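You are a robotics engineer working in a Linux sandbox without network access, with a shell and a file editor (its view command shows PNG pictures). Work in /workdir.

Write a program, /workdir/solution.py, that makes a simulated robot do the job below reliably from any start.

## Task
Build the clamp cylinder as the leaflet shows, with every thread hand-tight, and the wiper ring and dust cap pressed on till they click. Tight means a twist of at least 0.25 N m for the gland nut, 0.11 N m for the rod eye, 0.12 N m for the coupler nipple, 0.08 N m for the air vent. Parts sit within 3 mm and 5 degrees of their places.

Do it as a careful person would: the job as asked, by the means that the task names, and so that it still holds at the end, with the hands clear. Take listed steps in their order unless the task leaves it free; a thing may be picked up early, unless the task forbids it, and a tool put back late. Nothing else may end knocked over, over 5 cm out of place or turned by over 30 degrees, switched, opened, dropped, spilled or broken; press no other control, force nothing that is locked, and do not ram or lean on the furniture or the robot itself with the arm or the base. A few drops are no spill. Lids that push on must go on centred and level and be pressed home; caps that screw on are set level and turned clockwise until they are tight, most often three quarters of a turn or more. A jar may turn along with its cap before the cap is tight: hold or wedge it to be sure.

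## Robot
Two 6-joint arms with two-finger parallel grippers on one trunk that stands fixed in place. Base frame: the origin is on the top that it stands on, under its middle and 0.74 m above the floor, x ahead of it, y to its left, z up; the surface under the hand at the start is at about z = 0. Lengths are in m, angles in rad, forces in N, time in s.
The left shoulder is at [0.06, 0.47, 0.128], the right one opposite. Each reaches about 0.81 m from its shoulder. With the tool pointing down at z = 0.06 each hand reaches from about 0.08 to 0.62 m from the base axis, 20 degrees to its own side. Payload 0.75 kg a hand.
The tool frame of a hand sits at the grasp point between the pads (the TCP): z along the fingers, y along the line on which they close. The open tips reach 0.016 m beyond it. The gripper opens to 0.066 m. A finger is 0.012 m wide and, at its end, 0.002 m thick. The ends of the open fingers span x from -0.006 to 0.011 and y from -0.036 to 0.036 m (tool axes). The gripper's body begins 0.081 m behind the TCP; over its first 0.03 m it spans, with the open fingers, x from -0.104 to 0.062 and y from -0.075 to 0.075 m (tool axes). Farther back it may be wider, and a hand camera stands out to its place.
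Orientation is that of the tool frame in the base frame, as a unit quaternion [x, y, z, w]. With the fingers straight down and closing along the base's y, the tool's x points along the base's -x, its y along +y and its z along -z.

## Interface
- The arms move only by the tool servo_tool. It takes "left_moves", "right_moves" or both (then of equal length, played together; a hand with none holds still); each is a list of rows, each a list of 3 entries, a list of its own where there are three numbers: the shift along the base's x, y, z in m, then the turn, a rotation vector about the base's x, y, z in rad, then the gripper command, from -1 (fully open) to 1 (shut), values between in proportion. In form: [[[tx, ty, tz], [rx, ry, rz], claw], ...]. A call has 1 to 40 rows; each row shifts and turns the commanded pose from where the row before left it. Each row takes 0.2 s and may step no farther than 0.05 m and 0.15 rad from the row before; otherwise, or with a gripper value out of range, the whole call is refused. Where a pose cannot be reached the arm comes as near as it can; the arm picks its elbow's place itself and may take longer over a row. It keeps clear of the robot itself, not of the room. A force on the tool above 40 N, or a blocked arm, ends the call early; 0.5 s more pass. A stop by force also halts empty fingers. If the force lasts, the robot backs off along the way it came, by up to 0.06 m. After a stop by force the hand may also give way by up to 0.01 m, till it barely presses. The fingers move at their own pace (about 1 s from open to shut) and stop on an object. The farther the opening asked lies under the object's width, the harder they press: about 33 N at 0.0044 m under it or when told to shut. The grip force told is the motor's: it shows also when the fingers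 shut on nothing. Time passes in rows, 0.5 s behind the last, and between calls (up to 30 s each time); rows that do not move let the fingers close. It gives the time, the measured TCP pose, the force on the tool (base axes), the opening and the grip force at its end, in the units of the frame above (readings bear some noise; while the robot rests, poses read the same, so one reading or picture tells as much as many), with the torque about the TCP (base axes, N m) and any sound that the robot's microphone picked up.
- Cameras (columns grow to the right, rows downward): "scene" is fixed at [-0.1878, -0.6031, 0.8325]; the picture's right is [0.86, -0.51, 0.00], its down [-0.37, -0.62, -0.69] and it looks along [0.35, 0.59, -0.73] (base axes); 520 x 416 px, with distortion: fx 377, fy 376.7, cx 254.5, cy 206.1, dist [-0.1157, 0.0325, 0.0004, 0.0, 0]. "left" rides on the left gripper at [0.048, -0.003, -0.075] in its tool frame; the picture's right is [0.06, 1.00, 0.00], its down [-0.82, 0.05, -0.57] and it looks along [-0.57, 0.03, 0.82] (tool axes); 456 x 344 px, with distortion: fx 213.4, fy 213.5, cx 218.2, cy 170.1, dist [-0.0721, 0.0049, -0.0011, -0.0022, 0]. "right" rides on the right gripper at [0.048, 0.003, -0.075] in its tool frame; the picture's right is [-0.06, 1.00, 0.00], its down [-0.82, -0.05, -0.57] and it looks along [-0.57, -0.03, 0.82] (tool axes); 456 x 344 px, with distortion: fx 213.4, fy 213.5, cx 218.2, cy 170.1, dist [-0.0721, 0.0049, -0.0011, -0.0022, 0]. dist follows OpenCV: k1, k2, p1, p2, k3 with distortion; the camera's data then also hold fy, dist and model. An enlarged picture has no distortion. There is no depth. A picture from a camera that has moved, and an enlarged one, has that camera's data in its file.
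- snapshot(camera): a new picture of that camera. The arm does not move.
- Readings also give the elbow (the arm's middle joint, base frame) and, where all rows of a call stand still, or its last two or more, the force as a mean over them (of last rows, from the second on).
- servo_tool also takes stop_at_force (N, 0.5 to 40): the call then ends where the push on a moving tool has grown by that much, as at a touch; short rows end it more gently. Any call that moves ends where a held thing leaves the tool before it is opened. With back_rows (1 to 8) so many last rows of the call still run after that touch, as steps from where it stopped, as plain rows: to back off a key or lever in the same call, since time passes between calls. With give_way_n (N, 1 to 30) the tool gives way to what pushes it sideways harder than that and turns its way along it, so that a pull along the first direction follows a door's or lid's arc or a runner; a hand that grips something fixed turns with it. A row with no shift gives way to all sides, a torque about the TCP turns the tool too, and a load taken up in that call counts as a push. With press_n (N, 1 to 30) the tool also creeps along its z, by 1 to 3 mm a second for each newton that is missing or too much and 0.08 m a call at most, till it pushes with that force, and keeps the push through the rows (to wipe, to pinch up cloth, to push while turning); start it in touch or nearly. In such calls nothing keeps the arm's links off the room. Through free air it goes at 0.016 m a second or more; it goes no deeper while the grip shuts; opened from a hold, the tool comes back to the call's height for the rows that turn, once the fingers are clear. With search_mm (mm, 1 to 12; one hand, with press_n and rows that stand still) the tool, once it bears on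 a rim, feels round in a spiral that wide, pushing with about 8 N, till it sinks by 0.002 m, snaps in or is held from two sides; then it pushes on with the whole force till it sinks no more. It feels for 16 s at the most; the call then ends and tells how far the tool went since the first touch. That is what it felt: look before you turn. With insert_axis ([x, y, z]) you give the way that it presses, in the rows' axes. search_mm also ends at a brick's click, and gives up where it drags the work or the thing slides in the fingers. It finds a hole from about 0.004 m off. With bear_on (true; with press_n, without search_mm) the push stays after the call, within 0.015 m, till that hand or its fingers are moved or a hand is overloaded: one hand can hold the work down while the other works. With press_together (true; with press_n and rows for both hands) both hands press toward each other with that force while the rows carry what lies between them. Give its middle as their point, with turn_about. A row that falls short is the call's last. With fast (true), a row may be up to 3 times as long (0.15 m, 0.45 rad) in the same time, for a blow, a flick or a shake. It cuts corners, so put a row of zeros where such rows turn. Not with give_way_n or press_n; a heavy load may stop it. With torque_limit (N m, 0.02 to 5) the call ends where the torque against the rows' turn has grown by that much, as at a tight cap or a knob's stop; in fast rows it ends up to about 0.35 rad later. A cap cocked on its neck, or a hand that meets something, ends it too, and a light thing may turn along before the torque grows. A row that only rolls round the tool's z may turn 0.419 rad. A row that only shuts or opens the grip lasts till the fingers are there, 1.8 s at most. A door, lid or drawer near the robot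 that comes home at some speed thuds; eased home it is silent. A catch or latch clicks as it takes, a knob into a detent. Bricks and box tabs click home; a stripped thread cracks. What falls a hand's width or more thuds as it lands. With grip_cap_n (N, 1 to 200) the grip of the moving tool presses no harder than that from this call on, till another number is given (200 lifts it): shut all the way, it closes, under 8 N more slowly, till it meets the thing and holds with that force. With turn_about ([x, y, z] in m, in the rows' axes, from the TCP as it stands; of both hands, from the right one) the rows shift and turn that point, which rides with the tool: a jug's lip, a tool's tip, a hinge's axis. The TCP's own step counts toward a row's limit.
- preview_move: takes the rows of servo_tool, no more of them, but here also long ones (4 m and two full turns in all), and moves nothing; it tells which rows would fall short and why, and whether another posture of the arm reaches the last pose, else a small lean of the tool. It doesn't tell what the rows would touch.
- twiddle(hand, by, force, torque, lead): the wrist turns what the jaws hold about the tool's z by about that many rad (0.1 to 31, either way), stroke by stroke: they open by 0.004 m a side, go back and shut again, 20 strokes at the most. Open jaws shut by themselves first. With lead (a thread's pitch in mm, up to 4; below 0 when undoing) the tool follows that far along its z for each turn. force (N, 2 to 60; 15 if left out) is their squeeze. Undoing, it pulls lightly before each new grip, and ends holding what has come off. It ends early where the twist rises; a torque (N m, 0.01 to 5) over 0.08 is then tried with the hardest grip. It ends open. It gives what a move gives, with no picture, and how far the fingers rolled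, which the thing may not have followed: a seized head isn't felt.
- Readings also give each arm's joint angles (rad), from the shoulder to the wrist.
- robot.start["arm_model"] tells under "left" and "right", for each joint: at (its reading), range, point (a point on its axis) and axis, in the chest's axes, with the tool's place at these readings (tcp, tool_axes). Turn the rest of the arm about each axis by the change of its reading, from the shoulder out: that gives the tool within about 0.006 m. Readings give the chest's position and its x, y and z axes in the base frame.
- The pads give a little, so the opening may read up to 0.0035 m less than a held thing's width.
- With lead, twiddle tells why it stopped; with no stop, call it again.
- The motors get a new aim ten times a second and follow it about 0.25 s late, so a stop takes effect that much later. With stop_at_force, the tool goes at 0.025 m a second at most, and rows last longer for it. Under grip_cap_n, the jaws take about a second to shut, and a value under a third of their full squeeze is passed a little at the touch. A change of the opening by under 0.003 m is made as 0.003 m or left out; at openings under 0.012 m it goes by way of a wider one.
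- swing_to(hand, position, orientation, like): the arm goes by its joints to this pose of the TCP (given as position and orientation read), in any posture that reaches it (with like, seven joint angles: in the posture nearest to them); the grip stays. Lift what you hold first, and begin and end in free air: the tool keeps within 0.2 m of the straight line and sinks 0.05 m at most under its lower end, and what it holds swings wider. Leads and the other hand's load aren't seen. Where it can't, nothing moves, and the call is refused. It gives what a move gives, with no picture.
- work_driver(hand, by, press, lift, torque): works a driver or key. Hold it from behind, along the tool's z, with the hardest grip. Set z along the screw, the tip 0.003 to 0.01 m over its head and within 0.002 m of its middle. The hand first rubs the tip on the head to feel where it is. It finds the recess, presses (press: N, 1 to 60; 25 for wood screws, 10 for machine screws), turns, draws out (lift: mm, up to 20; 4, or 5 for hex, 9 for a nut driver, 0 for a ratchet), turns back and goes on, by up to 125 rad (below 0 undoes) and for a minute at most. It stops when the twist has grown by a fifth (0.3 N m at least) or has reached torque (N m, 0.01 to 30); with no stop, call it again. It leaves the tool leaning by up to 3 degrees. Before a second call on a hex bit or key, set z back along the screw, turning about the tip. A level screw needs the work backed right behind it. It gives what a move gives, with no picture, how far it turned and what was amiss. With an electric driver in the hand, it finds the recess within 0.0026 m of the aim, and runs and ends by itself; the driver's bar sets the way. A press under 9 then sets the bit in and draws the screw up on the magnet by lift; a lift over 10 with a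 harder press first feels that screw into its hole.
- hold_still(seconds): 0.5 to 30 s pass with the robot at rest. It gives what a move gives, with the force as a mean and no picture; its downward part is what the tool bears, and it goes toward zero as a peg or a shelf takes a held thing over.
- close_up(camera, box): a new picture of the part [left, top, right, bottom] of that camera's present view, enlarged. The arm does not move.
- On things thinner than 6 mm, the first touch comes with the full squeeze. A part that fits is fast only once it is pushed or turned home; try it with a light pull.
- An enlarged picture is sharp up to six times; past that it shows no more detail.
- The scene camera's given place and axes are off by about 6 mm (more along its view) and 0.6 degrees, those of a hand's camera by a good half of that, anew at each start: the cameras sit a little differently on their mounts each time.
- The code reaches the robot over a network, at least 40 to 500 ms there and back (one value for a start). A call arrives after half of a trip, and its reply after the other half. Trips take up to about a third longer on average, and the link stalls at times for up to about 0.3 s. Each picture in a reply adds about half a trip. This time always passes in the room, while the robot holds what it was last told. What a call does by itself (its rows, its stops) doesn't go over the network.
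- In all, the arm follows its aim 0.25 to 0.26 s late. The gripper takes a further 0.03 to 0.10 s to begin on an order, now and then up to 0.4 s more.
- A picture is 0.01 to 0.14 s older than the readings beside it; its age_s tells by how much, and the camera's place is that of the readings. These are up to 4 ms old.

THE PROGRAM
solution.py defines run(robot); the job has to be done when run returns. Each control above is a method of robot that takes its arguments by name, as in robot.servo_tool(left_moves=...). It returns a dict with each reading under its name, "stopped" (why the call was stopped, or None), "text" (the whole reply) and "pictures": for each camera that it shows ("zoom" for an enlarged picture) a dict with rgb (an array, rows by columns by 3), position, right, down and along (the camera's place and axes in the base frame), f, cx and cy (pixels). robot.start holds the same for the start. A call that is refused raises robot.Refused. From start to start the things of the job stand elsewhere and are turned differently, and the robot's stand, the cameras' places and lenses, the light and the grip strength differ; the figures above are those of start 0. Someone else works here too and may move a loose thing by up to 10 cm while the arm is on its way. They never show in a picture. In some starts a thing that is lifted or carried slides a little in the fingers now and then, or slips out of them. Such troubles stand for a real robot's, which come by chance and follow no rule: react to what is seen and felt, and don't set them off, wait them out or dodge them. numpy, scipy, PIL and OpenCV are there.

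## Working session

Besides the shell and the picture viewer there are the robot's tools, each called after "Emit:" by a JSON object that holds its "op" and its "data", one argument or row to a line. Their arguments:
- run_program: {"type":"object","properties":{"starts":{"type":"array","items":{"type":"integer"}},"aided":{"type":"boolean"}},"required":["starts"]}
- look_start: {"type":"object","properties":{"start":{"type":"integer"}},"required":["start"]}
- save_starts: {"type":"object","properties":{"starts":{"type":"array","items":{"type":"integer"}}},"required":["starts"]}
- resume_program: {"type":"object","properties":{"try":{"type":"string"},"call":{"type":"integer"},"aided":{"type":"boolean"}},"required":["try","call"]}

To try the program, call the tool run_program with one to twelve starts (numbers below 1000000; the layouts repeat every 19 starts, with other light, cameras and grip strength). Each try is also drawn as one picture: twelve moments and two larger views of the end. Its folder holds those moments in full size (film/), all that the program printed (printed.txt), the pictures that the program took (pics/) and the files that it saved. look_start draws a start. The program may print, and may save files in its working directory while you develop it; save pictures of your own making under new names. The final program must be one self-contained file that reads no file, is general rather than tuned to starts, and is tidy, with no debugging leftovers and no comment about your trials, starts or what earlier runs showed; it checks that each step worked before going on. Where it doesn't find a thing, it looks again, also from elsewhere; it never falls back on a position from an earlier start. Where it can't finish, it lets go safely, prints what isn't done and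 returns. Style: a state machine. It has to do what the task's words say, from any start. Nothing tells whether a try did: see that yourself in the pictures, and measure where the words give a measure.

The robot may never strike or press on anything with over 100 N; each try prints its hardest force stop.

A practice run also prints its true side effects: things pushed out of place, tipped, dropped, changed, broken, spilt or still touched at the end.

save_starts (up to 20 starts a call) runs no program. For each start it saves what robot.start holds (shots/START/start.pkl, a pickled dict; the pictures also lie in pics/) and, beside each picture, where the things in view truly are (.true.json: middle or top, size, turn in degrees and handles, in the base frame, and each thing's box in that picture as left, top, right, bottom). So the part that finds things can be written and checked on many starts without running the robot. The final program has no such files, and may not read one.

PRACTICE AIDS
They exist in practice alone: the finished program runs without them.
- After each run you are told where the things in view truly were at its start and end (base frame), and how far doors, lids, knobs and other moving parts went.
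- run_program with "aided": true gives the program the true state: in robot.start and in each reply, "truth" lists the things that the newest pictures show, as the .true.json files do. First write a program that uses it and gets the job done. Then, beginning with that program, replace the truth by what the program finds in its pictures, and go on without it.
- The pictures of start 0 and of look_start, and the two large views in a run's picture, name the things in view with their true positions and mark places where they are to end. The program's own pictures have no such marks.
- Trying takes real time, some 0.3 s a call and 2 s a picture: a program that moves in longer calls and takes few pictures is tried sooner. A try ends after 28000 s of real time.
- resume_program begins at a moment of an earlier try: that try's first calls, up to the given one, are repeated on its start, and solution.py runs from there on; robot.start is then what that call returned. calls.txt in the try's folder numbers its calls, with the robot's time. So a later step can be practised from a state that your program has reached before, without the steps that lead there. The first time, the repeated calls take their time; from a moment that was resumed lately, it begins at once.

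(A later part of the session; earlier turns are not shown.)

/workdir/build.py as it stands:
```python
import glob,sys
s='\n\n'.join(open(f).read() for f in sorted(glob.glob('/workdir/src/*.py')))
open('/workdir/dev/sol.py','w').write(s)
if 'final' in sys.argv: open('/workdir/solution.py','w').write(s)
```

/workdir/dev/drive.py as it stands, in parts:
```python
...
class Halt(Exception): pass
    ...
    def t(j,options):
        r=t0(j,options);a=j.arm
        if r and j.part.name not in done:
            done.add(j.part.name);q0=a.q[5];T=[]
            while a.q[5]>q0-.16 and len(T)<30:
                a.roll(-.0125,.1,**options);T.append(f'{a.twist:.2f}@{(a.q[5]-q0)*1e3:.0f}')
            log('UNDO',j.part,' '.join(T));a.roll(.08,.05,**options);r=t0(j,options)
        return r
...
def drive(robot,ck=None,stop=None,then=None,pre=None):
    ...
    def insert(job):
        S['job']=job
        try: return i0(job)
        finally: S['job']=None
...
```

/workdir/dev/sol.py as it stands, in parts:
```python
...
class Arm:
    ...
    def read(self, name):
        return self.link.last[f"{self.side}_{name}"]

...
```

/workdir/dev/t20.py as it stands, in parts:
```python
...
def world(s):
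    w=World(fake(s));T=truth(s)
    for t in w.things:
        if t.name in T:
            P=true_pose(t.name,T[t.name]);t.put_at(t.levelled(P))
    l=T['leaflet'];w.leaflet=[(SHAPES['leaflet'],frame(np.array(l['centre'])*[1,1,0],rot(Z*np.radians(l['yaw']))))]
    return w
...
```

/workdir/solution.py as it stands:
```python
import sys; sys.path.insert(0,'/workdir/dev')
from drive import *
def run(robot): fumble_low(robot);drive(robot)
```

```bash
cd /workdir; python3 build.py final; cp solution.py dev/final_073.py; wc -l solution.py; awk 'length>110{print FILENAME": "FNR": "length}' solution.py; python3 -m pyflakes solution.py 2>&1 | head; grep -n "open(\|pickle\|imwrite\|truth\|print(" solution.py; cat src/10_maths.py src/55_calib.py; python3 - <<'E'
import ast,re,collections
s=open('/workdir/solution.py').read();t=ast.parse(s)
names=[n.name for n in ast.walk(t) if isinstance(n,(ast.FunctionDef,ast.ClassDef))]+[x.id for n in t.body if isinstance(n,ast.Assign) for tt in n.targets for x in ast.walk(tt) if isinstance(x,ast.Name)]
print('unused:',[n for n in names if len(re.findall(r'\b'+n+r'\b',s))<2])
E
cd runs/072_start3011; grep -B9 -A8 'TROUBLE tamp' dbg.txt | cut -c1-170
```

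```text
2159 solution.py
python3.13: No module named pyflakes
1774:                print(f"{self.state.__name__}: {trouble}")
1780:        print("Not done: " + ", ".join(map(str, self.todo)) if self.todo else "The cylinder is built.")
2136:            print(f"The {self.part} is at its seat, but it is not sure to be fast.")
"""Builds the clamp cylinder with two arms, guided by their hand cameras.

The parts are found by colour and measured by fitting their edges.  The same
measurements calibrate the arms.  A state machine then mounts part after part
in the leaflet's order and checks each step before it goes on.
"""
import functools
import itertools

import cv2
import numpy as np
from scipy.spatial import ConvexHull
from scipy.spatial.transform import Rotation

MM = 1e-3
PI = np.pi
X, Y, Z = np.eye(3)
norm = np.linalg.norm


# ---------------------------------------------------------------- poses

def rot(vector):
    """The rotation matrix of a rotation vector."""
    return cv2.Rodrigues(np.array(vector, float))[0]


def rotvec(matrix):
    """The rotation vector of a rotation matrix."""
    m = matrix
    v = np.array([m[2, 1] - m[1, 2], m[0, 2] - m[2, 0], m[1, 0] - m[0, 1]]) / 2
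    sin, cos = norm(v), (m[0, 0] + m[1, 1] + m[2, 2] - 1) / 2
    if cos < -0.99:
        return Rotation.from_matrix(m[:3, :3]).as_rotvec()
    return v * np.arctan2(sin, cos) / sin if sin > 1e-12 else v


def frame(position=(0, 0, 0), rotation=np.eye(3)):
    pose = np.eye(4)
    pose[:3, :3], pose[:3, 3] = rotation, position
    return pose


def spin(angle):
    return frame(rotation=rot(Z * angle))


def inverse(pose):
    return frame(-pose[:3, :3].T @ pose[:3, 3], pose[:3, :3].T)


def carry(pose, points):
    """Points of a frame, given in the frame that its pose refers to."""
    return np.asarray(points) @ pose[:3, :3].T + pose[:3, 3]


def nudged(pose, step):
    """The pose shifted by step[:3] and turned about its origin by step[3:]."""
    return frame(pose[:3, 3] + step[:3], rot(step[3:]) @ pose[:3, :3])


def raised(pose, height):
    return frame(Z * height) @ pose


def difference(pose, other):
    """The step that nudges other into pose."""
    return np.r_[pose[:3, 3] - other[:3, 3], rotvec(pose[:3, :3] @ other[:3, :3].T)]


def unit(vector):
    return vector / (norm(vector, axis=-1, keepdims=True) + 1e-12)


def wrap(angle):
    return (angle + PI) % (2 * PI) - PI


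def heading(vector):
    return np.arctan2(vector[1], vector[0])


def angle_between(a, b):
    return np.arctan2(norm(np.cross(a, b)), a @ b)


def aligning(a, b):
    """The least rotation that takes one direction to another."""
    return rot(unit(np.cross(a, b)) * angle_between(a, b))


def pointing(yaw, tilt=0.0):
    """Fingers down, the camera looking along yaw; tilt swings them that way."""
    return rot(Z * yaw) @ rot(-Y * tilt) @ np.diag([-1.0, 1.0, -1.0])


def remembering(function):
    """The same function of a vector, which works out each value only once."""
    cached = functools.cache(lambda *values: function(np.array(values)))
    return lambda vector: cached(*vector)


def grid(*axes):
    return np.stack(np.meshgrid(*axes, indexing="ij"), -1).reshape(-1, len(axes))
# ---------------------------------------------------------------- calibration

class Spot:
    """Where a thing stands or lies on the table, for as long as it stays there."""

    def __init__(self, pose):
        self.pose = pose


class Sighting:
    """A fit of a thing at a spot, boiled down to a weighted measure of its pose."""

    def __init__(self, fit, spot):
        view = fit.view
        self.arm, self.q, self.camera = view.arm, view.q, view.pose
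        self.spot, self.pose = spot, fit.pose
        ray = fit.pose[:3, 3] - self.camera[:3, 3]
        sway = np.vstack([np.cross(np.eye(3), ray).T, np.eye(3)]) * 0.002
        doubt = sway @ sway.T + np.diag([0.3 * MM] * 3 + [0.01] * 3) ** 2
        doubt[:3, :3] += np.outer(ray, ray) * (0.004 + 0.02 / np.sqrt(fit.count)) ** 2
        soften = np.linalg.inv(np.eye(6) + fit.hessian @ doubt)
        values, vectors = np.linalg.eigh(soften @ fit.hessian)
        keep = values > 4
        self.root = vectors.T[keep] * np.sqrt(values[keep, None])
        self.bias = vectors.T[keep] @ soften @ fit.gradient / np.sqrt(values[keep])

    def linearised(self):
        """Its weighted miss, and how that changes with joints, mount and spot."""
        tool, points, axes = self.arm.chain(self.q + self.arm.offsets)
        camera, place = tool @ self.arm.mount, self.spot.pose[:3, 3]
        points = np.vstack([points, np.tile(camera[:3, 3], (3, 1))])
        axes = np.vstack([axes, tool[:3, :3].T])
        turning = -np.c_[np.cross(axes, place - points), axes].T
        shifting = -np.vstack([tool[:3, :3], np.zeros((3, 3))])
        change = np.c_[turning[:, :6], shifting, turning[:, 6:], np.eye(6)[:, [0, 1, 5]]]
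        then = self.camera @ inverse(camera)
        miss = self.root @ difference(then @ self.spot.pose, self.pose) + self.bias
        return miss, self.root @ np.kron(np.eye(2), then[:3, :3]) @ change


def calibrate(arms, sightings, rounds=3):
    """Adjusts joint offsets, camera mounts and spots to all the sightings."""
    spots = list(dict.fromkeys(sighting.spot for sighting in sightings))
    prior = np.repeat([0.03, 3 * MM, 0.005], [6, 3, 3]) ** -2.0
    first = 12 * len(arms)
    for _ in range(rounds if sightings else 0):
        state = np.concatenate([np.r_[arm.offsets, difference(arm.mount, arm.given_mount)]
                                for arm in arms] + [np.zeros(3 * len(spots))])
        hessian = np.diag(np.r_[np.tile(prior, len(arms)), np.tile([1, 1, 10], len(spots))])
        gradient = hessian @ state
        rows = [sighting.linearised() for sighting in sightings]
        usual = max(8, 3 * np.median([miss @ miss for miss, _ in rows]))
        for sighting, (miss, change) in zip(sightings, rows):
            which = np.r_[12 * arms.index(sighting.arm) + np.arange(12),
                          first + 3 * spots.index(sighting.spot) + np.arange(3)]
            weight = 1 / (1 + miss @ miss / usual)
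            hessian[np.ix_(which, which)] += weight * change.T @ change
            gradient[which] += weight * change.T @ miss
        step = np.linalg.solve(hessian, -gradient)
        for arm, part in zip(arms, step[:first].reshape(-1, 12)):
            arm.offsets, arm.mount = arm.offsets + part[:6], nudged(arm.mount, part[6:])
        for spot, (x, y, yaw) in zip(spots, step[first:].reshape(-1, 3)):
            spot.pose = nudged(spot.pose, np.array([x, y, 0, 0, 0, yaw]))
unused: ['__str__']
   686 t1164 servo r 1  [255.8  -2.2 184.2] F 1 5 2 Tz 0.05 roll -0.14 gap 23.2 0   
     settled True [-0.6  1.3  2.3 -3.4  5.   1. ] -> [-0.6  0.3  0.2  6.7 -1.5  2.8] in 2
   687 t1165 servo r 6 {'press_n': 10} [256.3  -0.7 181.1] F 1 7 11 Tz 0.0 roll -0.14 gap 24.0 3   
   688 t1167 servo r 6 {'press_n': 15} [256.4  -0.7 180.3] F 1 4 16 Tz -0.03 roll -0.138 gap 24.7 5   
   689 t1169 servo r 6 {'press_n': 20} [256.3   0.3 177.3] F -1 2 21 Tz 0.02 roll -0.138 gap 26.0 13   
   690 t1171 servo r 6 {'press_n': 25} [256.3   0.3 177.1] F -2 -0 29 Tz -0.02 roll -0.138 gap 26.0 13   
   691 t1173 servo r 6 {'press_n': 30} [256.3   0.2 177.1] F -3 -1 34 Tz -0.05 roll -0.138 gap 26.0 13   
   692 t1174 servo r 8 {'stop_at_force': 1} [255.8   0.2 177.3] F 1 1 5 Tz -0.05 roll -0.138 gap 26.0 13 stopped in row 3 (right hand): the force on the tool changed by a
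   693 t1176 servo r 5  [255.5  -0.1 193.2] F 0 2 2 Tz 0.02 roll -0.138 gap 22.1 0 stopped in row 5 (right hand): the held thing left the tool; the commanded pose is now 
!! TROUBLE tamp stopped in row 5 (right hand): the held thing left the tool; the commanded pose is now the measured one
== recover wiper ring call 693 t1176 [257.3  -6.3 154.8] tilt 24.5
   694 t1177 servo r 2  [255.3   0.2 193.3] F 1 1 1 Tz -0.07 roll -0.138 gap 38.1 0   
   695 t1179 servo r 6  [254.4  -1.1 222.1] F -3 -9 -3 Tz 0.01 roll -0.14 gap 38.1 0   
== check wiper ring call 695 t1179 [257.3  -6.3 154.8] tilt 24.5
   696 t1181 servo r 6  [256.8  -0.6 204.3] F 4 12 3 Tz 0.04 roll -0.14 gap 38.1 0   
   zoom 697 cylinder body q1.11 e0.78 n348 [252.    0.5  56.8] [-0.2 -0.2  0.3 -4.9 -1.5 -0.3]
   699 MOUNTED wiper ring True e [0.78, 0.64, 0.54, 0.53] n [188, 138] [  3.2   1.  154.3] axis [-275.2 -148.   949.9] change [  -0.    -0.6   -0.4 -117.3   54.1   -4.2] 
== tamp wiper ring call 699 t1181 [257.6  -5.9 154.3] tilt 18.2
```

Emit:
{"op": "run_program", "data": {
  "starts": [4000,4001,4002,4003,4004,4005,4006,4007,4008,4009,4010,4011]
}}

```text
start 4000: the program ran to its end; ended at 1758 s after 996 calls; force stops 0; side effects: none; picture: runs/073_start4000/film.png
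truly, at the start (base frame, m): cylinder body middle [0.217, 0.006, 0.056], turned -90.0 degrees; piston rod middle [0.222, 0.146, 0.08], turned 176.0 degrees; stop tube middle [0.087, 0.164, 0.015], turned 129.0 degrees; return spring middle [0.172, 0.371, 0.027], turned 107.0 degrees; guide bush middle [0.299, -0.05, 0.011], turned 89.0 degrees; rod seal middle [0.121, -0.048, 0.004], turned 141.0 degrees; coupler nipple middle [0.096, -0.103, 0.011], turned 107.0 degrees; air vent middle [0.273, -0.387, 0.009], turned 112.0 degrees; dust cap middle [0.317, -0.176, 0.011], turned -98.0 degrees; gland nut middle [0.13, -0.338, 0.02], turned 80.0 degrees; wiper ring middle [0.226, -0.198, 0.006], turned 82.0 degrees; rod eye middle [0.233, -0.125, 0.011], turned -57.0 degrees; leaflet middle [0.453, 0.107, 0.133], turned -95.0 degrees; fitting holder middle [0.1, -0.225, 0.01], turned -90.0 degrees
truly, at the end (base frame, m): cylinder body middle [0.217, 0.004, 0.056], turned -91.0 degrees; piston rod middle [0.218, 0.016, 0.104], turned 161.0 degrees; stop tube middle [0.218, 0.017, 0.059], turned 124.0 degrees; return spring middle [0.218, 0.017, 0.071], turned 79.0 degrees; guide bush middle [0.218, 0.016, 0.109], turned 49.0 degrees; rod seal middle [0.218, 0.016, 0.124], turned 36.0 degrees; coupler nipple middle [0.217, -0.058, 0.063], turned 118.0 degrees; air vent middle [0.218, 0.076, 0.095], turned -167.0 degrees; dust cap middle [0.217, -0.058, 0.076], turned -94.0 degrees; gland nut middle [0.218, 0.016, 0.119], turned 5.0 degrees; wiper ring middle [0.218, 0.016, 0.139], turned 147.0 degrees; rod eye middle [0.218, 0.016, 0.195], turned 88.0 degrees; fitting holder middle [0.1, -0.225, 0.01], turned -90.0 degrees; leaflet middle [0.453, 0.107, 0.133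], turned -95.0 degrees
The cylinder is built.

start 4001: the program ran to its end; ended at 1520 s after 905 calls; force stops 0; side effects: none; picture: runs/073_start4001/film.png
truly, at the start (base frame, m): cylinder body middle [0.085, -0.115, 0.056], turned 11.0 degrees; piston rod middle [0.201, 0.15, 0.08], turned 157.0 degrees; stop tube middle [-0.034, 0.263, 0.015], turned -55.0 degrees; return spring middle [0.28, 0.207, 0.027], turned -59.0 degrees; guide bush middle [-0.007, 0.153, 0.011], turned 108.0 degrees; rod seal middle [0.113, 0.236, 0.004], turned 63.0 degrees; coupler nipple middle [0.251, -0.124, 0.011], turned -59.0 degrees; air vent middle [0.014, -0.344, 0.009], turned 100.0 degrees; dust cap middle [0.083, -0.346, 0.011], turned 6.0 degrees; gland nut middle [0.142, -0.218, 0.02], turned 11.0 degrees; wiper ring middle [0.101, 0.06, 0.006], turned -119.0 degrees; rod eye middle [0.322, -0.173, 0.011], turned 91.0 degrees; leaflet middle [0.449, 0.12, 0.133], turned -86.0 degrees; fitting holder middle [-0.005, -0.279, 0.01], turned -108.0 degrees
truly, at the end (base frame, m): cylinder body middle [0.083, -0.111, 0.056], turned 8.0 degrees; piston rod middle [0.071, -0.112, 0.104], turned 106.0 degrees; stop tube middle [0.07, -0.112, 0.059], turned -67.0 degrees; return spring middle [0.07, -0.112, 0.071], turned -121.0 degrees; guide bush middle [0.071, -0.113, 0.109], turned -165.0 degrees; rod seal middle [0.071, -0.112, 0.124], turned 22.0 degrees; coupler nipple middle [0.144, -0.102, 0.063], turned 180.0 degrees; air vent middle [0.012, -0.121, 0.095], turned -51.0 degrees; dust cap middle [0.144, -0.102, 0.076], turned 34.0 degrees; gland nut middle [0.071, -0.113, 0.119], turned -168.0 degrees; wiper ring middle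 [0.071, -0.113, 0.139], turned -91.0 degrees; rod eye middle [0.071, -0.112, 0.195], turned -171.0 degrees; leaflet middle [0.449, 0.12, 0.133], turned -86.0 degrees
pick: the dust cap is not where it was
The cylinder is built.

start 4002: the program ran to its end; ended at 1415 s after 826 calls; force stops 0; side effects: none; picture: runs/073_start4002/film.png
truly, at the start (base frame, m): cylinder body middle [0.128, -0.014, 0.056], turned -97.0 degrees; piston rod middle [0.282, -0.133, 0.08], turned 56.0 degrees; stop tube middle [0.318, 0.03, 0.015], turned -104.0 degrees; return spring middle [0.145, 0.223, 0.027], turned -163.0 degrees; guide bush middle [0.056, 0.257, 0.011], turned 128.0 degrees; rod seal middle [0.247, 0.088, 0.004], turned -54.0 degrees; coupler nipple middle [0.038, -0.087, 0.011], turned 79.0 degrees; air vent middle [0.143, -0.192, 0.009], turned 31.0 degrees; dust cap middle [-0.046, -0.316, 0.011], turned -22.0 degrees; gland nut middle [0.232, 0.011, 0.02], turned -53.0 degrees; wiper ring middle [0.282, -0.233, 0.006], turned -9.0 degrees; rod eye middle [-0.045, -0.238, 0.011], turned 103.0 degrees; leaflet middle [0.461, 0.136, 0.133], turned -90.0 degrees; fitting holder middle [0.05, -0.275, 0.01], turned -90.0 degrees
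truly, at the end (base frame, m): cylinder body middle [0.124, -0.027, 0.056], turned -97.0 degrees; piston rod middle [0.125, -0.016, 0.104], turned -87.0 degrees; return spring middle [0.124, -0.015, 0.071], turned -115.0 degrees; guide bush middle [0.125, -0.016, 0.109], turned 145.0 degrees; coupler nipple middle [0.116, -0.089, 0.063], turned -122.0 degrees; air vent middle [0.133, 0.044, 0.095], turned -12.0 degrees; dust cap middle [0.116, -0.089, 0.076], turned -64.0 degrees; gland nut middle [0.125, -0.016, 0.119], turned 119.0 degrees; wiper ring middle [0.125, -0.016, 0.139], turned 21.0 degrees; rod eye middle [0.125, -0.016, 0.195], turned -98.0 degrees; leaflet middle [0.461, 0.136, 0.133], turned -90.0 degrees; fitting holder middle [0.05, -0.275, 0.01], turned -90.0 degrees
The cylinder is built.

start 4003: the program ran to its end; ended at 1495 s after 790 calls; force stops 0; side effects: none; picture: runs/073_start4003/film.png
truly, at the start (base frame, m): cylinder body middle [0.213, -0.006, 0.056], turned 180.0 degrees; piston rod middle [0.277, 0.096, 0.08], turned 48.0 degrees; stop tube middle [0.199, 0.459, 0.015], turned 110.0 degrees; return spring middle [0.072, 0.093, 0.027], turned -47.0 degrees; guide bush middle [0.001, 0.095, 0.011], turned -156.0 degrees; rod seal middle [0.199, 0.193, 0.004], turned -24.0 degrees; coupler nipple middle [0.077, 0.158, 0.011], turned 133.0 degrees; air vent middle [0.254, -0.271, 0.009], turned -154.0 degrees; dust cap middle [0.302, -0.263, 0.011], turned -76.0 degrees; gland nut middle [0.162, -0.136, 0.02], turned 151.0 degrees; wiper ring middle [0.19, -0.23, 0.006], turned 4.0 degrees; rod eye middle [0.128, -0.233, 0.011], turned 98.0 degrees; leaflet middle [0.438, 0.256, 0.133],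 turned -96.0 degrees; fitting holder middle [0.05, -0.175, 0.01], turned -90.0 degrees
truly, at the end (base frame, m): cylinder body middle [0.213, -0.009, 0.056], turned 177.0 degrees; piston rod middle [0.225, -0.009, 0.104], turned -133.0 degrees; guide bush middle [0.225, -0.009, 0.109], turned -113.0 degrees; rod seal middle [0.225, -0.009, 0.124], turned 130.0 degrees; coupler nipple middle [0.151, -0.006, 0.063], turned -151.0 degrees; air vent middle [0.285, -0.012, 0.095], turned 102.0 degrees; dust cap middle [0.151, -0.006, 0.076], turned -51.0 degrees; gland nut middle [0.225, -0.009, 0.119], turned -11.0 degrees; wiper ring middle [0.225, -0.009, 0.139], turned 61.0 degrees; rod eye middle [0.225, -0.009, 0.195], turned -1.0 degrees; leaflet middle [0.438, 0.256, 0.133], turned -96.0 degrees
pick: the rod seal is not where it was
The cylinder is built.

start 4004: the program ran to its end; ended at 1576 s after 798 calls; force stops 0; side effects: none; picture: runs/073_start4004/film.png
truly, at the start (base frame, m): cylinder body middle [0.272, 0.081, 0.056], turned 158.0 degrees; piston rod middle [0.297, -0.066, 0.08], turned 75.0 degrees; stop tube middle [0.178, 0.282, 0.015], turned 148.0 degrees; return spring middle [0.316, 0.212, 0.027], turned 153.0 degrees; guide bush middle [0.119, 0.187, 0.011], turned -7.0 degrees; rod seal middle [0.164, 0.354, 0.004], turned 88.0 degrees; coupler nipple middle [0.008, -0.275, 0.011], turned -107.0 degrees; air vent middle [0.088, -0.08, 0.009], turned 7.0 degrees; dust cap middle [0.133, -0.067, 0.011], turned 21.0 degrees; gland nut middle [0.246, -0.206, 0.02], turned 146.0 degrees; wiper ring middle [0.14, 0.001, 0.006], turned -73.0 degrees; rod eye middle [0.219, -0.311, 0.011], turned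 -75.0 degrees; leaflet middle [0.51, 0.231, 0.133], turned -94.0 degrees; fitting holder middle [0.1, -0.225, 0.01], turned -90.0 degrees
truly, at the end (base frame, m): cylinder body middle [0.272, 0.085, 0.056], turned 155.0 degrees; piston rod middle [0.282, 0.08, 0.104], turned -11.0 degrees; stop tube middle [0.282, 0.079, 0.059], turned 7.0 degrees; return spring middle [0.282, 0.078, 0.071], turned 5.0 degrees; guide bush middle [0.282, 0.08, 0.109], turned 8.0 degrees; coupler nipple middle [0.215, 0.111, 0.063], turned -77.0 degrees; air vent middle [0.337, 0.055, 0.095], turned 103.0 degrees; dust cap middle [0.215, 0.111, 0.076], turned 37.0 degrees; gland nut middle [0.282, 0.08, 0.119], turned 14.0 degrees; wiper ring middle [0.282, 0.08, 0.139], turned -44.0 degrees; rod eye middle [0.282, 0.08, 0.195], turned 155.0 degrees; leaflet middle [0.51, 0.231, 0.133], turned -94.0 degrees; fitting holder middle [0.1, -0.225, 0.01], turned -90.0 degrees
The cylinder is built.

start 4005: the program ran to its end; ended at 1766 s after 927 calls; force stops 0; side effects: none; picture: runs/073_start4005/film.png
truly, at the start (base frame, m): cylinder body middle [0.255, -0.035, 0.056], turned -158.0 degrees; piston rod middle [0.115, 0.022, 0.08], turned 133.0 degrees; stop tube middle [0.142, 0.358, 0.015], turned 16.0 degrees; return spring middle [0.091, 0.275, 0.027], turned 54.0 degrees; guide bush middle [0.25, 0.284, 0.011], turned 13.0 degrees; rod seal middle [0.007, 0.193, 0.004], turned -66.0 degrees; coupler nipple middle [0.284, -0.276, 0.011], turned -150.0 degrees; air vent middle [0.113, -0.05, 0.009], turned 156.0 degrees; dust cap middle [0.017, -0.259, 0.011], turned -166.0 degrees; gland nut middle [0.352, -0.264, 0.02], turned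 -15.0 degrees; wiper ring middle [0.17, -0.289, 0.006], turned -153.0 degrees; rod eye middle [0.354, -0.414, 0.011], turned 63.0 degrees; leaflet middle [0.494, 0.232, 0.133], turned -89.0 degrees; fitting holder middle [0.1, -0.225, 0.01], turned -90.0 degrees
truly, at the end (base frame, m): cylinder body middle [0.258, -0.029, 0.056], turned -155.0 degrees; piston rod middle [0.269, -0.024, 0.104], turned 102.0 degrees; guide bush middle [0.268, -0.025, 0.109], turned -46.0 degrees; rod seal middle [0.269, -0.024, 0.124], turned -79.0 degrees; coupler nipple middle [0.202, -0.055, 0.063], turned 45.0 degrees; air vent middle [0.323, 0.001, 0.095], turned 48.0 degrees; dust cap middle [0.202, -0.055, 0.076], turned 164.0 degrees; gland nut middle [0.269, -0.024, 0.119], turned 173.0 degrees; wiper ring middle [0.269, -0.024, 0.139], turned -93.0 degrees; rod eye middle [0.269, -0.025, 0.195], turned 27.0 degrees; leaflet middle [0.494, 0.232, 0.133], turned -89.0 degrees; fitting holder middle [0.1, -0.225, 0.01], turned -90.0 degrees
pick: the rod seal is not where it was
The cylinder is built.

start 4006: the program ran to its end; ended at 1389 s after 800 calls; force stops 0; side effects: none; picture: runs/073_start4006/film.png
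truly, at the start (base frame, m): cylinder body middle [0.204, 0.225, 0.056], turned 91.0 degrees; piston rod middle [0.068, 0.28, 0.08], turned -121.0 degrees; stop tube middle [0.058, 0.072, 0.015], turned 32.0 degrees; return spring middle [0.263, 0.403, 0.027], turned 37.0 degrees; guide bush middle [0.339, 0.229, 0.011], turned -172.0 degrees; rod seal middle [0.086, 0.179, 0.004], turned -53.0 degrees; coupler nipple middle [0.166, -0.37, 0.011], turned -94.0 degrees; air vent middle [0.277, -0.068, 0.009], turned -30.0 degrees; dust cap middle [0.382, -0.137, 0.011], turned -15.0 degrees; gland nut middle [0.174, 0.065, 0.02], turned 116.0 degrees; wiper ring middle [0.004, -0.19, 0.006], turned -59.0 degrees; rod eye middle [0.34, 0.038, 0.011], turned -67.0 degrees; leaflet middle [0.501, 0.219, 0.133], turned -94.0 degrees
truly, at the end (base frame, m): cylinder body middle [0.203, 0.227, 0.056], turned 91.0 degrees; piston rod middle [0.203, 0.215, 0.104], turned -105.0 degrees; return spring middle [0.203, 0.214, 0.071], turned -1.0 degrees; rod seal middle [0.203, 0.215, 0.124], turned -57.0 degrees; air vent middle [0.204, 0.155, 0.095], turned -74.0 degrees; dust cap middle [0.201, 0.289, 0.076], turned 48.0 degrees; gland nut middle [0.203, 0.215, 0.119], turned -74.0 degrees; wiper ring middle [0.203, 0.215, 0.139], turned -74.0 degrees; rod eye middle [0.203, 0.215, 0.195], turned 92.0 degrees; leaflet middle [0.501, 0.219, 0.133], turned -94.0 degrees
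pick: stopped in row 7 (left hand): the held thing left the tool; the commanded pose is now the measured one
pick: the return spring is not where it was
The cylinder is built.

start 4007: the program ran to its end; ended at 1440 s after 902 calls; force stops 0; side effects: none; picture: runs/073_start4007/film.png
truly, at the start (base frame, m): cylinder body middle [0.31, -0.066, 0.056], turned 100.0 degrees; piston rod middle [0.124, 0.03, 0.08], turned 48.0 degrees; stop tube middle [0.265, 0.103, 0.015], turned 126.0 degrees; return spring middle [-0.002, 0.279, 0.027], turned 39.0 degrees; guide bush middle [0.237, 0.358, 0.011], turned -159.0 degrees; rod seal middle [0.321, 0.335, 0.004], turned -10.0 degrees; coupler nipple middle [0.193, 0.061, 0.011], turned -53.0 degrees; air vent middle [0.223, -0.058, 0.009], turned 91.0 degrees; dust cap middle [0.16, -0.387, 0.011], turned 19.0 degrees; gland nut middle [0.182, -0.288, 0.02], turned 175.0 degrees; wiper ring middle [0.432, -0.269, 0.006], turned -3.0 degrees; rod eye middle [0.135, -0.099, 0.011], turned 143.0 degrees; leaflet middle [0.487, 0.192, 0.133], turned -91.0 degrees; fitting holder middle [0.1, -0.225, 0.01], turned -90.0 degrees
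truly, at the end (base frame, m): cylinder body middle [0.307, -0.071, 0.056], turned 97.0 degrees; piston rod middle [0.308, -0.082, 0.104], turned -95.0 degrees; stop tube middle [0.308, -0.082, 0.059], turned -38.0 degrees; return spring middle [0.308, -0.083, 0.071], turned -68.0 degrees; guide bush middle [0.308, -0.082, 0.109], turned 128.0 degrees; rod seal middle [0.308, -0.083, 0.124], turned 154.0 degrees; coupler nipple middle [0.299, -0.009, 0.063], turned -137.0 degrees; air vent middle [0.316, -0.142, 0.095], turned 27.0 degrees; dust cap middle [0.299, -0.009, 0.076], turned -57.0 degrees; gland nut middle [0.308, -0.082, 0.119], turned -15.0 degrees; wiper ring middle [0.308, -0.082, 0.139], turned 27.0 degrees; rod eye middle [0.308, -0.082, 0.195], turned -81.0 degrees; leaflet middle [0.487, 0.192, 0.133], turned -91.0 degrees; fitting holder middle [0.1, -0.225, 0.01], turned -90.0 degrees
pick: the air vent is not where it was
The cylinder is built.

start 4008: the program ran to its end; ended at 1822 s after 1592 calls; force stops 0; side effects: none; picture: runs/073_start4008/film.png
truly, at the start (base frame, m): cylinder body middle [0.237, -0.069, 0.056], turned -25.0 degrees; piston rod middle [0.085, 0.034, 0.08], turned 169.0 degrees; stop tube middle [0.286, 0.18, 0.015], turned -157.0 degrees; return spring middle [0.303, 0.082, 0.027], turned 64.0 degrees; guide bush middle [0.219, 0.198, 0.011], turned -122.0 degrees; rod seal middle [0.179, 0.105, 0.004], turned -89.0 degrees; coupler nipple middle [0.232, 0.107, 0.011], turned -32.0 degrees; dust cap middle [0.338, -0.187, 0.011], turned 115.0 degrees; gland nut middle [0.145, -0.355, 0.02], turned 26.0 degrees; wiper ring middle [0.09, -0.068, 0.006], turned -103.0 degrees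; rod eye middle [0.219, -0.215, 0.011], turned 35.0 degrees; leaflet middle [0.483, 0.087, 0.133], turned -80.0 degrees
truly, at the end (base frame, m): cylinder body middle [0.237, -0.068, 0.056], turned -23.0 degrees; piston rod middle [0.085, 0.034, 0.08], turned 169.0 degrees; stop tube middle [0.286, 0.18, 0.015], turned -157.0 degrees; return spring middle [0.303, 0.082, 0.027], turned 64.0 degrees; guide bush middle [0.219, 0.198, 0.011], turned -122.0 degrees; rod seal middle [0.179, 0.105, 0.004], turned -89.0 degrees; coupler nipple middle [0.295, -0.092, 0.065], turned -42.0 degrees; air vent middle [0.172, -0.04, 0.095], turned -179.0 degrees; dust cap middle [0.338, -0.187, 0.011], turned 115.0 degrees; gland nut middle [0.145, -0.355, 0.02], turned 26.0 degrees; wiper ring middle [0.09, -0.068, 0.006], turned -103.0 degrees; rod eye middle [0.219, -0.215, 0.011], turned 35.0 degrees; fitting holder middle [0.1, -0.225, 0.01], turned -90.0 degrees
Not done: coupler nipple, dust cap, piston rod, stop tube, return spring, guide bush, rod seal, gland nut, wiper ring, rod eye

start 4009: the program ran to its end; ended at 1649 s after 877 calls; force stops 0; side effects: none; picture: runs/073_start4009/film.png
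truly, at the start (base frame, m): cylinder body middle [0.146, 0.085, 0.056], turned 169.0 degrees; piston rod middle [0.275, 0.221, 0.08], turned 23.0 degrees; stop tube middle [0.133, 0.175, 0.015], turned 11.0 degrees; return spring middle [0.21, 0.484, 0.027], turned 54.0 degrees; guide bush middle [0.249, 0.354, 0.011], turned -60.0 degrees; rod seal middle [-0.016, 0.342, 0.004], turned 60.0 degrees; coupler nipple middle [0.318, -0.318, 0.011], turned 7.0 degrees; air vent middle [0.004, -0.335, 0.009], turned -106.0 degrees; dust cap middle [0.288, -0.42, 0.011], turned 97.0 degrees; gland nut middle [0.314, -0.064, 0.02], turned 106.0 degrees; wiper ring middle [0.204, -0.043, 0.006], turned 122.0 degrees; rod eye middle [0.039, -0.128, 0.011], turned -89.0 degrees; leaflet middle [0.489, 0.137, 0.133], turned -97.0 degrees; fitting holder middle [0.1, -0.225, 0.01], turned -90.0 degrees
truly, at the end (base frame, m): cylinder body middle [0.144, 0.09, 0.056], turned 171.0 degrees; piston rod middle [0.156, 0.088, 0.104], turned -106.0 degrees; stop tube middle [0.156, 0.088, 0.059], turned 66.0 degrees; return spring middle [0.157, 0.088, 0.071], turned -123.0 degrees; guide bush middle [0.156, 0.088, 0.109], turned -112.0 degrees; rod seal middle [0.156, 0.088, 0.124], turned 2.0 degrees; coupler nipple middle [0.082, 0.099, 0.063], turned -166.0 degrees; air vent middle [0.215, 0.078, 0.095], turned 32.0 degrees; dust cap middle [0.082, 0.099, 0.076], turned -164.0 degrees; gland nut middle [0.155, 0.088, 0.119], turned -17.0 degrees; wiper ring middle [0.155, 0.088, 0.139], turned 121.0 degrees; rod eye middle [0.156, 0.088, 0.195], turned -8.0 degrees; leaflet middle [0.489, 0.137, 0.133], turned -97.0 degrees; fitting holder middle [0.1, -0.225, 0.01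], turned -90.0 degrees
stop_over: stopped in row 6 (right hand): the held thing left the tool; the commanded pose is now the measured one
The cylinder is built.

start 4010: the program ran to its end; ended at 1801 s after 1007 calls; force stops 0; side effects: none; picture: runs/073_start4010/film.png
truly, at the start (base frame, m): cylinder body middle [0.425, -0.159, 0.056], turned 62.0 degrees; piston rod middle [0.196, 0.27, 0.08], turned 32.0 degrees; stop tube middle [0.181, -0.031, 0.015], turned -26.0 degrees; return spring middle [0.02, 0.154, 0.027], turned 31.0 degrees; guide bush middle [0.278, 0.397, 0.011], turned 74.0 degrees; rod seal middle [0.078, 0.144, 0.004], turned -89.0 degrees; coupler nipple middle [0.251, 0.066, 0.011], turned 114.0 degrees; air vent middle [0.139, -0.128, 0.009], turned 122.0 degrees; dust cap middle [0.177, -0.309, 0.011], turned -146.0 degrees; gland nut middle [0.239, -0.109, 0.02], turned 86.0 degrees; wiper ring middle [0.205, -0.437, 0.006], turned -74.0 degrees; rod eye middle [0.02, -0.19, 0.011], turned 79.0 degrees; leaflet middle [0.471, 0.235, 0.133], turned -89.0 degrees; fitting holder middle [0.1, -0.225, 0.01], turned -90.0 degrees
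truly, at the end (base frame, m): cylinder body middle [0.43, -0.153, 0.056], turned 59.0 degrees; piston rod middle [0.424, -0.163, 0.104], turned 169.0 degrees; guide bush middle [0.424, -0.163, 0.109], turned 60.0 degrees; rod seal middle [0.424, -0.163, 0.124], turned 61.0 degrees; air vent middle [0.393, -0.214, 0.095], turned 72.0 degrees; dust cap middle [0.462, -0.099, 0.076], turned -102.0 degrees; gland nut middle [0.424, -0.163, 0.119], turned -132.0 degrees; wiper ring middle [0.424, -0.163, 0.139], turned -44.0 degrees; rod eye middle [0.424, -0.163, 0.195], turned -118.0 degrees; leaflet middle [0.471, 0.235, 0.133], turned -89.0 degrees; fitting holder middle [0.1, -0.225, 0.01], turned -90.0 degrees
pick: the guide bush is not where it was
stop_over: stopped in row 4 (right hand): the held thing left the tool; the commanded pose is now the measured one
The cylinder is built.

start 4011: the program ran to its end; ended at 1629 s after 902 calls; force stops 0; side effects: none; picture: runs/073_start4011/film.png
truly, at the start (base frame, m): cylinder body middle [0.125, -0.046, 0.056], turned -103.0 degrees; piston rod middle [0.064, 0.305, 0.08], turned -123.0 degrees; stop tube middle [0.289, 0.328, 0.015], turned -139.0 degrees; return spring middle [0.208, 0.27, 0.027], turned -102.0 degrees; guide bush middle [0.316, 0.149, 0.011], turned 169.0 degrees; rod seal middle [0.219, 0.007, 0.004], turned 9.0 degrees; coupler nipple middle [0.318, -0.021, 0.011], turned -120.0 degrees; air vent middle [0.211, -0.284, 0.009], turned -71.0 degrees; dust cap middle [0.101, -0.336, 0.011], turned -80.0 degrees; gland nut middle [0.386, -0.252, 0.02], turned 179.0 degrees; wiper ring middle [0.255, -0.088, 0.006], turned -62.0 degrees; rod eye middle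 [0.021, -0.238, 0.011], turned 21.0 degrees; leaflet middle [0.507, 0.202, 0.133], turned -88.0 degrees; fitting holder middle [0.1, -0.225, 0.01], turned -90.0 degrees
truly, at the end (base frame, m): cylinder body middle [0.124, -0.047, 0.056], turned -104.0 degrees; piston rod middle [0.127, -0.036, 0.104], turned -123.0 degrees; rod seal middle [0.127, -0.037, 0.124], turned -111.0 degrees; coupler nipple middle [0.109, -0.108, 0.063], turned -180.0 degrees; air vent middle [0.142, 0.022, 0.095], turned 180.0 degrees; dust cap middle [0.109, -0.108, 0.076], turned -81.0 degrees; gland nut middle [0.127, -0.036, 0.119], turned 21.0 degrees; wiper ring middle [0.127, -0.036, 0.139], turned -48.0 degrees; rod eye middle [0.127, -0.036, 0.195], turned 76.0 degrees; leaflet middle [0.507, 0.202, 0.133], turned -88.0 degrees; fitting holder middle [0.1, -0.225, 0.01], turned -90.0 degrees
The cylinder is built.
```

```bash
cd /workdir/runs/073_start4008; ls | head; ls pics | wc -l; sed -n '255,345p' calls.txt | cut -c1-200
```

```text
calls.txt
film
film.png
pics
printed.txt
solution.py
644
255 429.0 s servo_tool
256 430.1 s servo_tool
257 431.1 s servo_tool
258 432.4 s servo_tool
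259 433.7 s servo_tool
260 435.7 s servo_tool
261 436.6 s servo_tool
262 436.7 s close_up
263 437.4 s close_up
264 438.9 s servo_tool
265 440.1 s servo_tool
266 441.0 s servo_tool
267 442.0 s servo_tool
268 443.7 s servo_tool
269 445.3 s servo_tool
270 446.5 s servo_tool
271 448.6 s servo_tool
272 449.4 s servo_tool
273 449.6 s close_up
274 450.2 s close_up
275 451.8 s servo_tool
276 453.0 s servo_tool
277 453.8 s servo_tool
278 454.9 s servo_tool
279 455.9 s servo_tool
280 457.2 s servo_tool
281 458.5 s servo_tool
282 460.5 s servo_tool
283 461.6 s servo_tool
284 461.8 s close_up
285 462.4 s close_up
286 463.9 s servo_tool
287 465.1 s servo_tool
288 466.0 s servo_tool
289 467.0 s servo_tool
290 468.1 s servo_tool
291 470.1 s servo_tool
292 471.4 s servo_tool
293 473.4 s servo_tool
294 474.3 s servo_tool
295 474.4 s close_up
296 475.1 s close_up
297 476.6 s servo_tool
298 477.6 s servo_tool
299 478.5 s servo_tool
300 479.5 s servo_tool
301 480.8 s servo_tool
302 481.9 s servo_tool
303 483.3 s servo_tool
304 485.4 s servo_tool
305 486.3 s servo_tool
306 486.4 s close_up
307 487.1 s close_up
308 488.6 s servo_tool
309 489.6 s servo_tool
310 490.7 s servo_tool
311 491.5 s servo_tool
312 492.4 s servo_tool
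313 493.3 s servo_tool
314 494.1 s servo_tool
315 495.0 s servo_tool
316 496.0 s servo_tool
317 497.8 s servo_tool
318 499.2 s servo_tool
319 500.5 s servo_tool
320 502.5 s servo_tool
321 503.6 s servo_tool
322 503.8 s close_up
323 504.4 s close_up
324 505.9 s servo_tool
325 507.2 s servo_tool
326 508.0 s servo_tool
327 509.1 s servo_tool
328 510.1 s servo_tool
329 512.2 s servo_tool
330 513.6 s servo_tool
331 515.7 s servo_tool
332 516.6 s servo_tool
333 516.7 s close_up
334 517.4 s close_up
335 518.9 s servo_tool
336 520.0 s servo_tool
337 521.0 s servo_tool
338 521.8 s servo_tool
339 522.9 s servo_tool
340 524.0 s servo_tool
341 525.8 s servo_tool
342 527.0 s servo_tool
343 529.0 s servo_tool
344 529.9 s servo_tool
345 530.1 s close_up
```

View /workdir/runs/073_start4008/film.png

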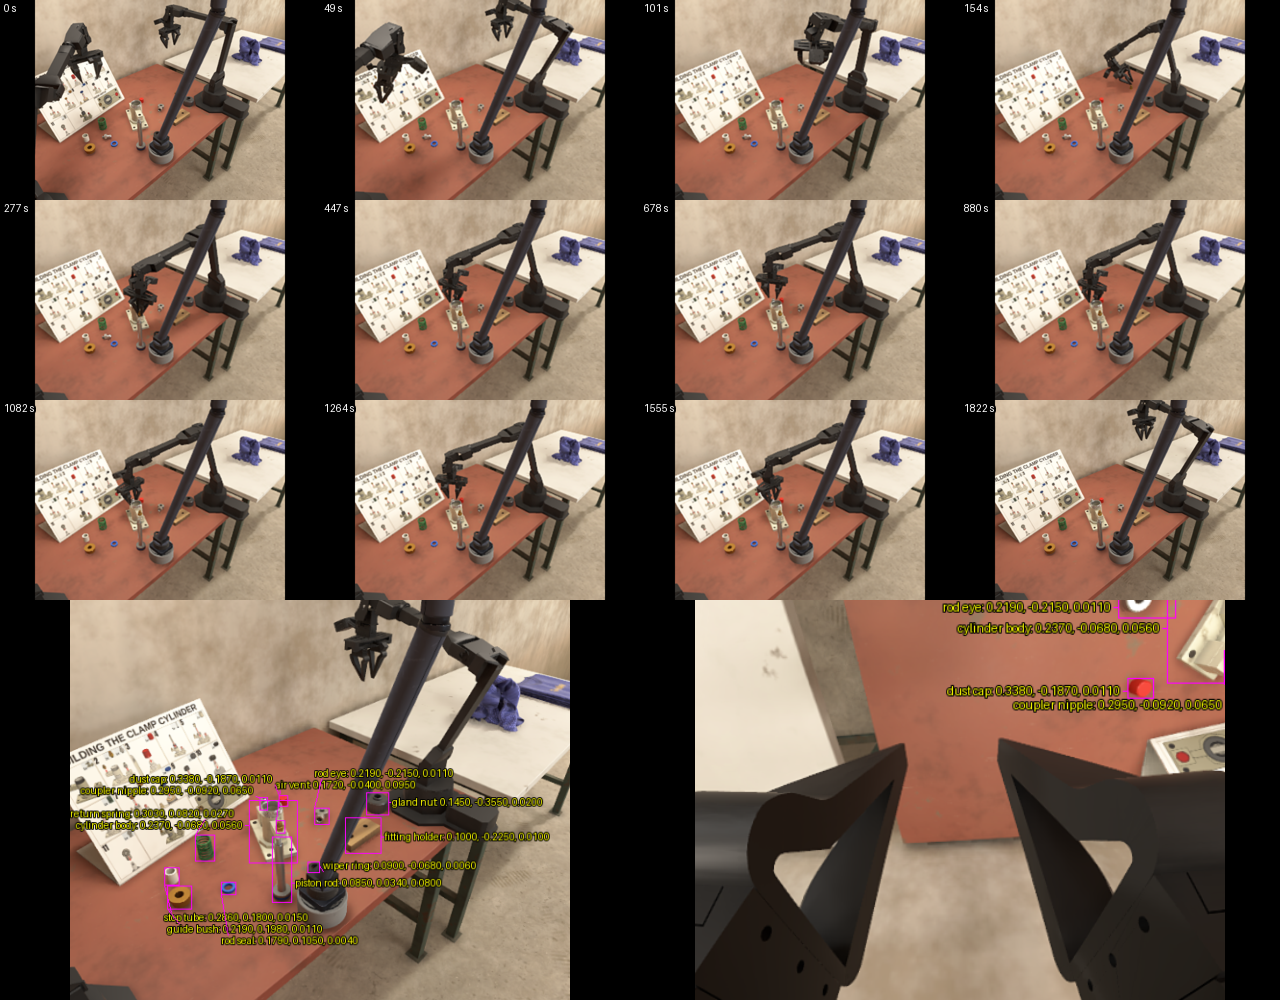

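```bash
cd /workdir; cat > solution.py <<'E'
import sys; sys.path.insert(0,'/workdir/dev')
from drive import *
def run(robot): drive(robot,stop=lambda j,n:j.world.link.robot.n>330 or j.todo[0].name=='dust cap')
E
```

```text
(no output)
```

Emit:
{"op": "run_program", "data": {
  "starts": [4008]
}}

```text
start 4008: the program ran to its end; ended at 524 s after 272 calls; force stops 0; side effects: none; picture: runs/074_start4008/film.png
truly, at the start (base frame, m): cylinder body middle [0.237, -0.069, 0.056], turned -25.0 degrees; piston rod middle [0.085, 0.034, 0.08], turned 169.0 degrees; stop tube middle [0.286, 0.18, 0.015], turned -157.0 degrees; return spring middle [0.303, 0.082, 0.027], turned 64.0 degrees; guide bush middle [0.219, 0.198, 0.011], turned -122.0 degrees; rod seal middle [0.179, 0.105, 0.004], turned -89.0 degrees; coupler nipple middle [0.232, 0.107, 0.011], turned -32.0 degrees; dust cap middle [0.338, -0.187, 0.011], turned 115.0 degrees; gland nut middle [0.145, -0.355, 0.02], turned 26.0 degrees; wiper ring middle [0.09, -0.068, 0.006], turned -103.0 degrees; rod eye middle [0.219, -0.215, 0.011], turned 35.0 degrees; leaflet middle [0.483, 0.087, 0.133], turned -80.0 degrees
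truly, at the end (base frame, m): cylinder body middle [0.234, -0.077, 0.056], turned -25.0 degrees; piston rod middle [0.085, 0.034, 0.08], turned 169.0 degrees; stop tube middle [0.286, 0.18, 0.015], turned -157.0 degrees; return spring middle [0.303, 0.082, 0.027], turned 64.0 degrees; guide bush middle [0.219, 0.198, 0.011], turned -122.0 degrees; rod seal middle [0.179, 0.105, 0.004], turned -89.0 degrees; coupler nipple middle [0.291, -0.103, 0.063], turned 101.0 degrees; air vent middle [0.17, -0.046, 0.095], turned 178.0 degrees; dust cap middle [0.338, -0.187, 0.011], turned 115.0 degrees; gland nut middle [0.145, -0.355, 0.02], turned 26.0 degrees; wiper ring middle [0.09, -0.068, 0.006], turned -103.0 degrees; rod eye middle [0.219, -0.215, 0.011], turned 35.0 degrees; fitting holder middle [0.1, -0.225, 0.01], turned -90.0 degrees; leaflet middle [0.483, 0.087, 0.133], turned -80.0 degrees
```

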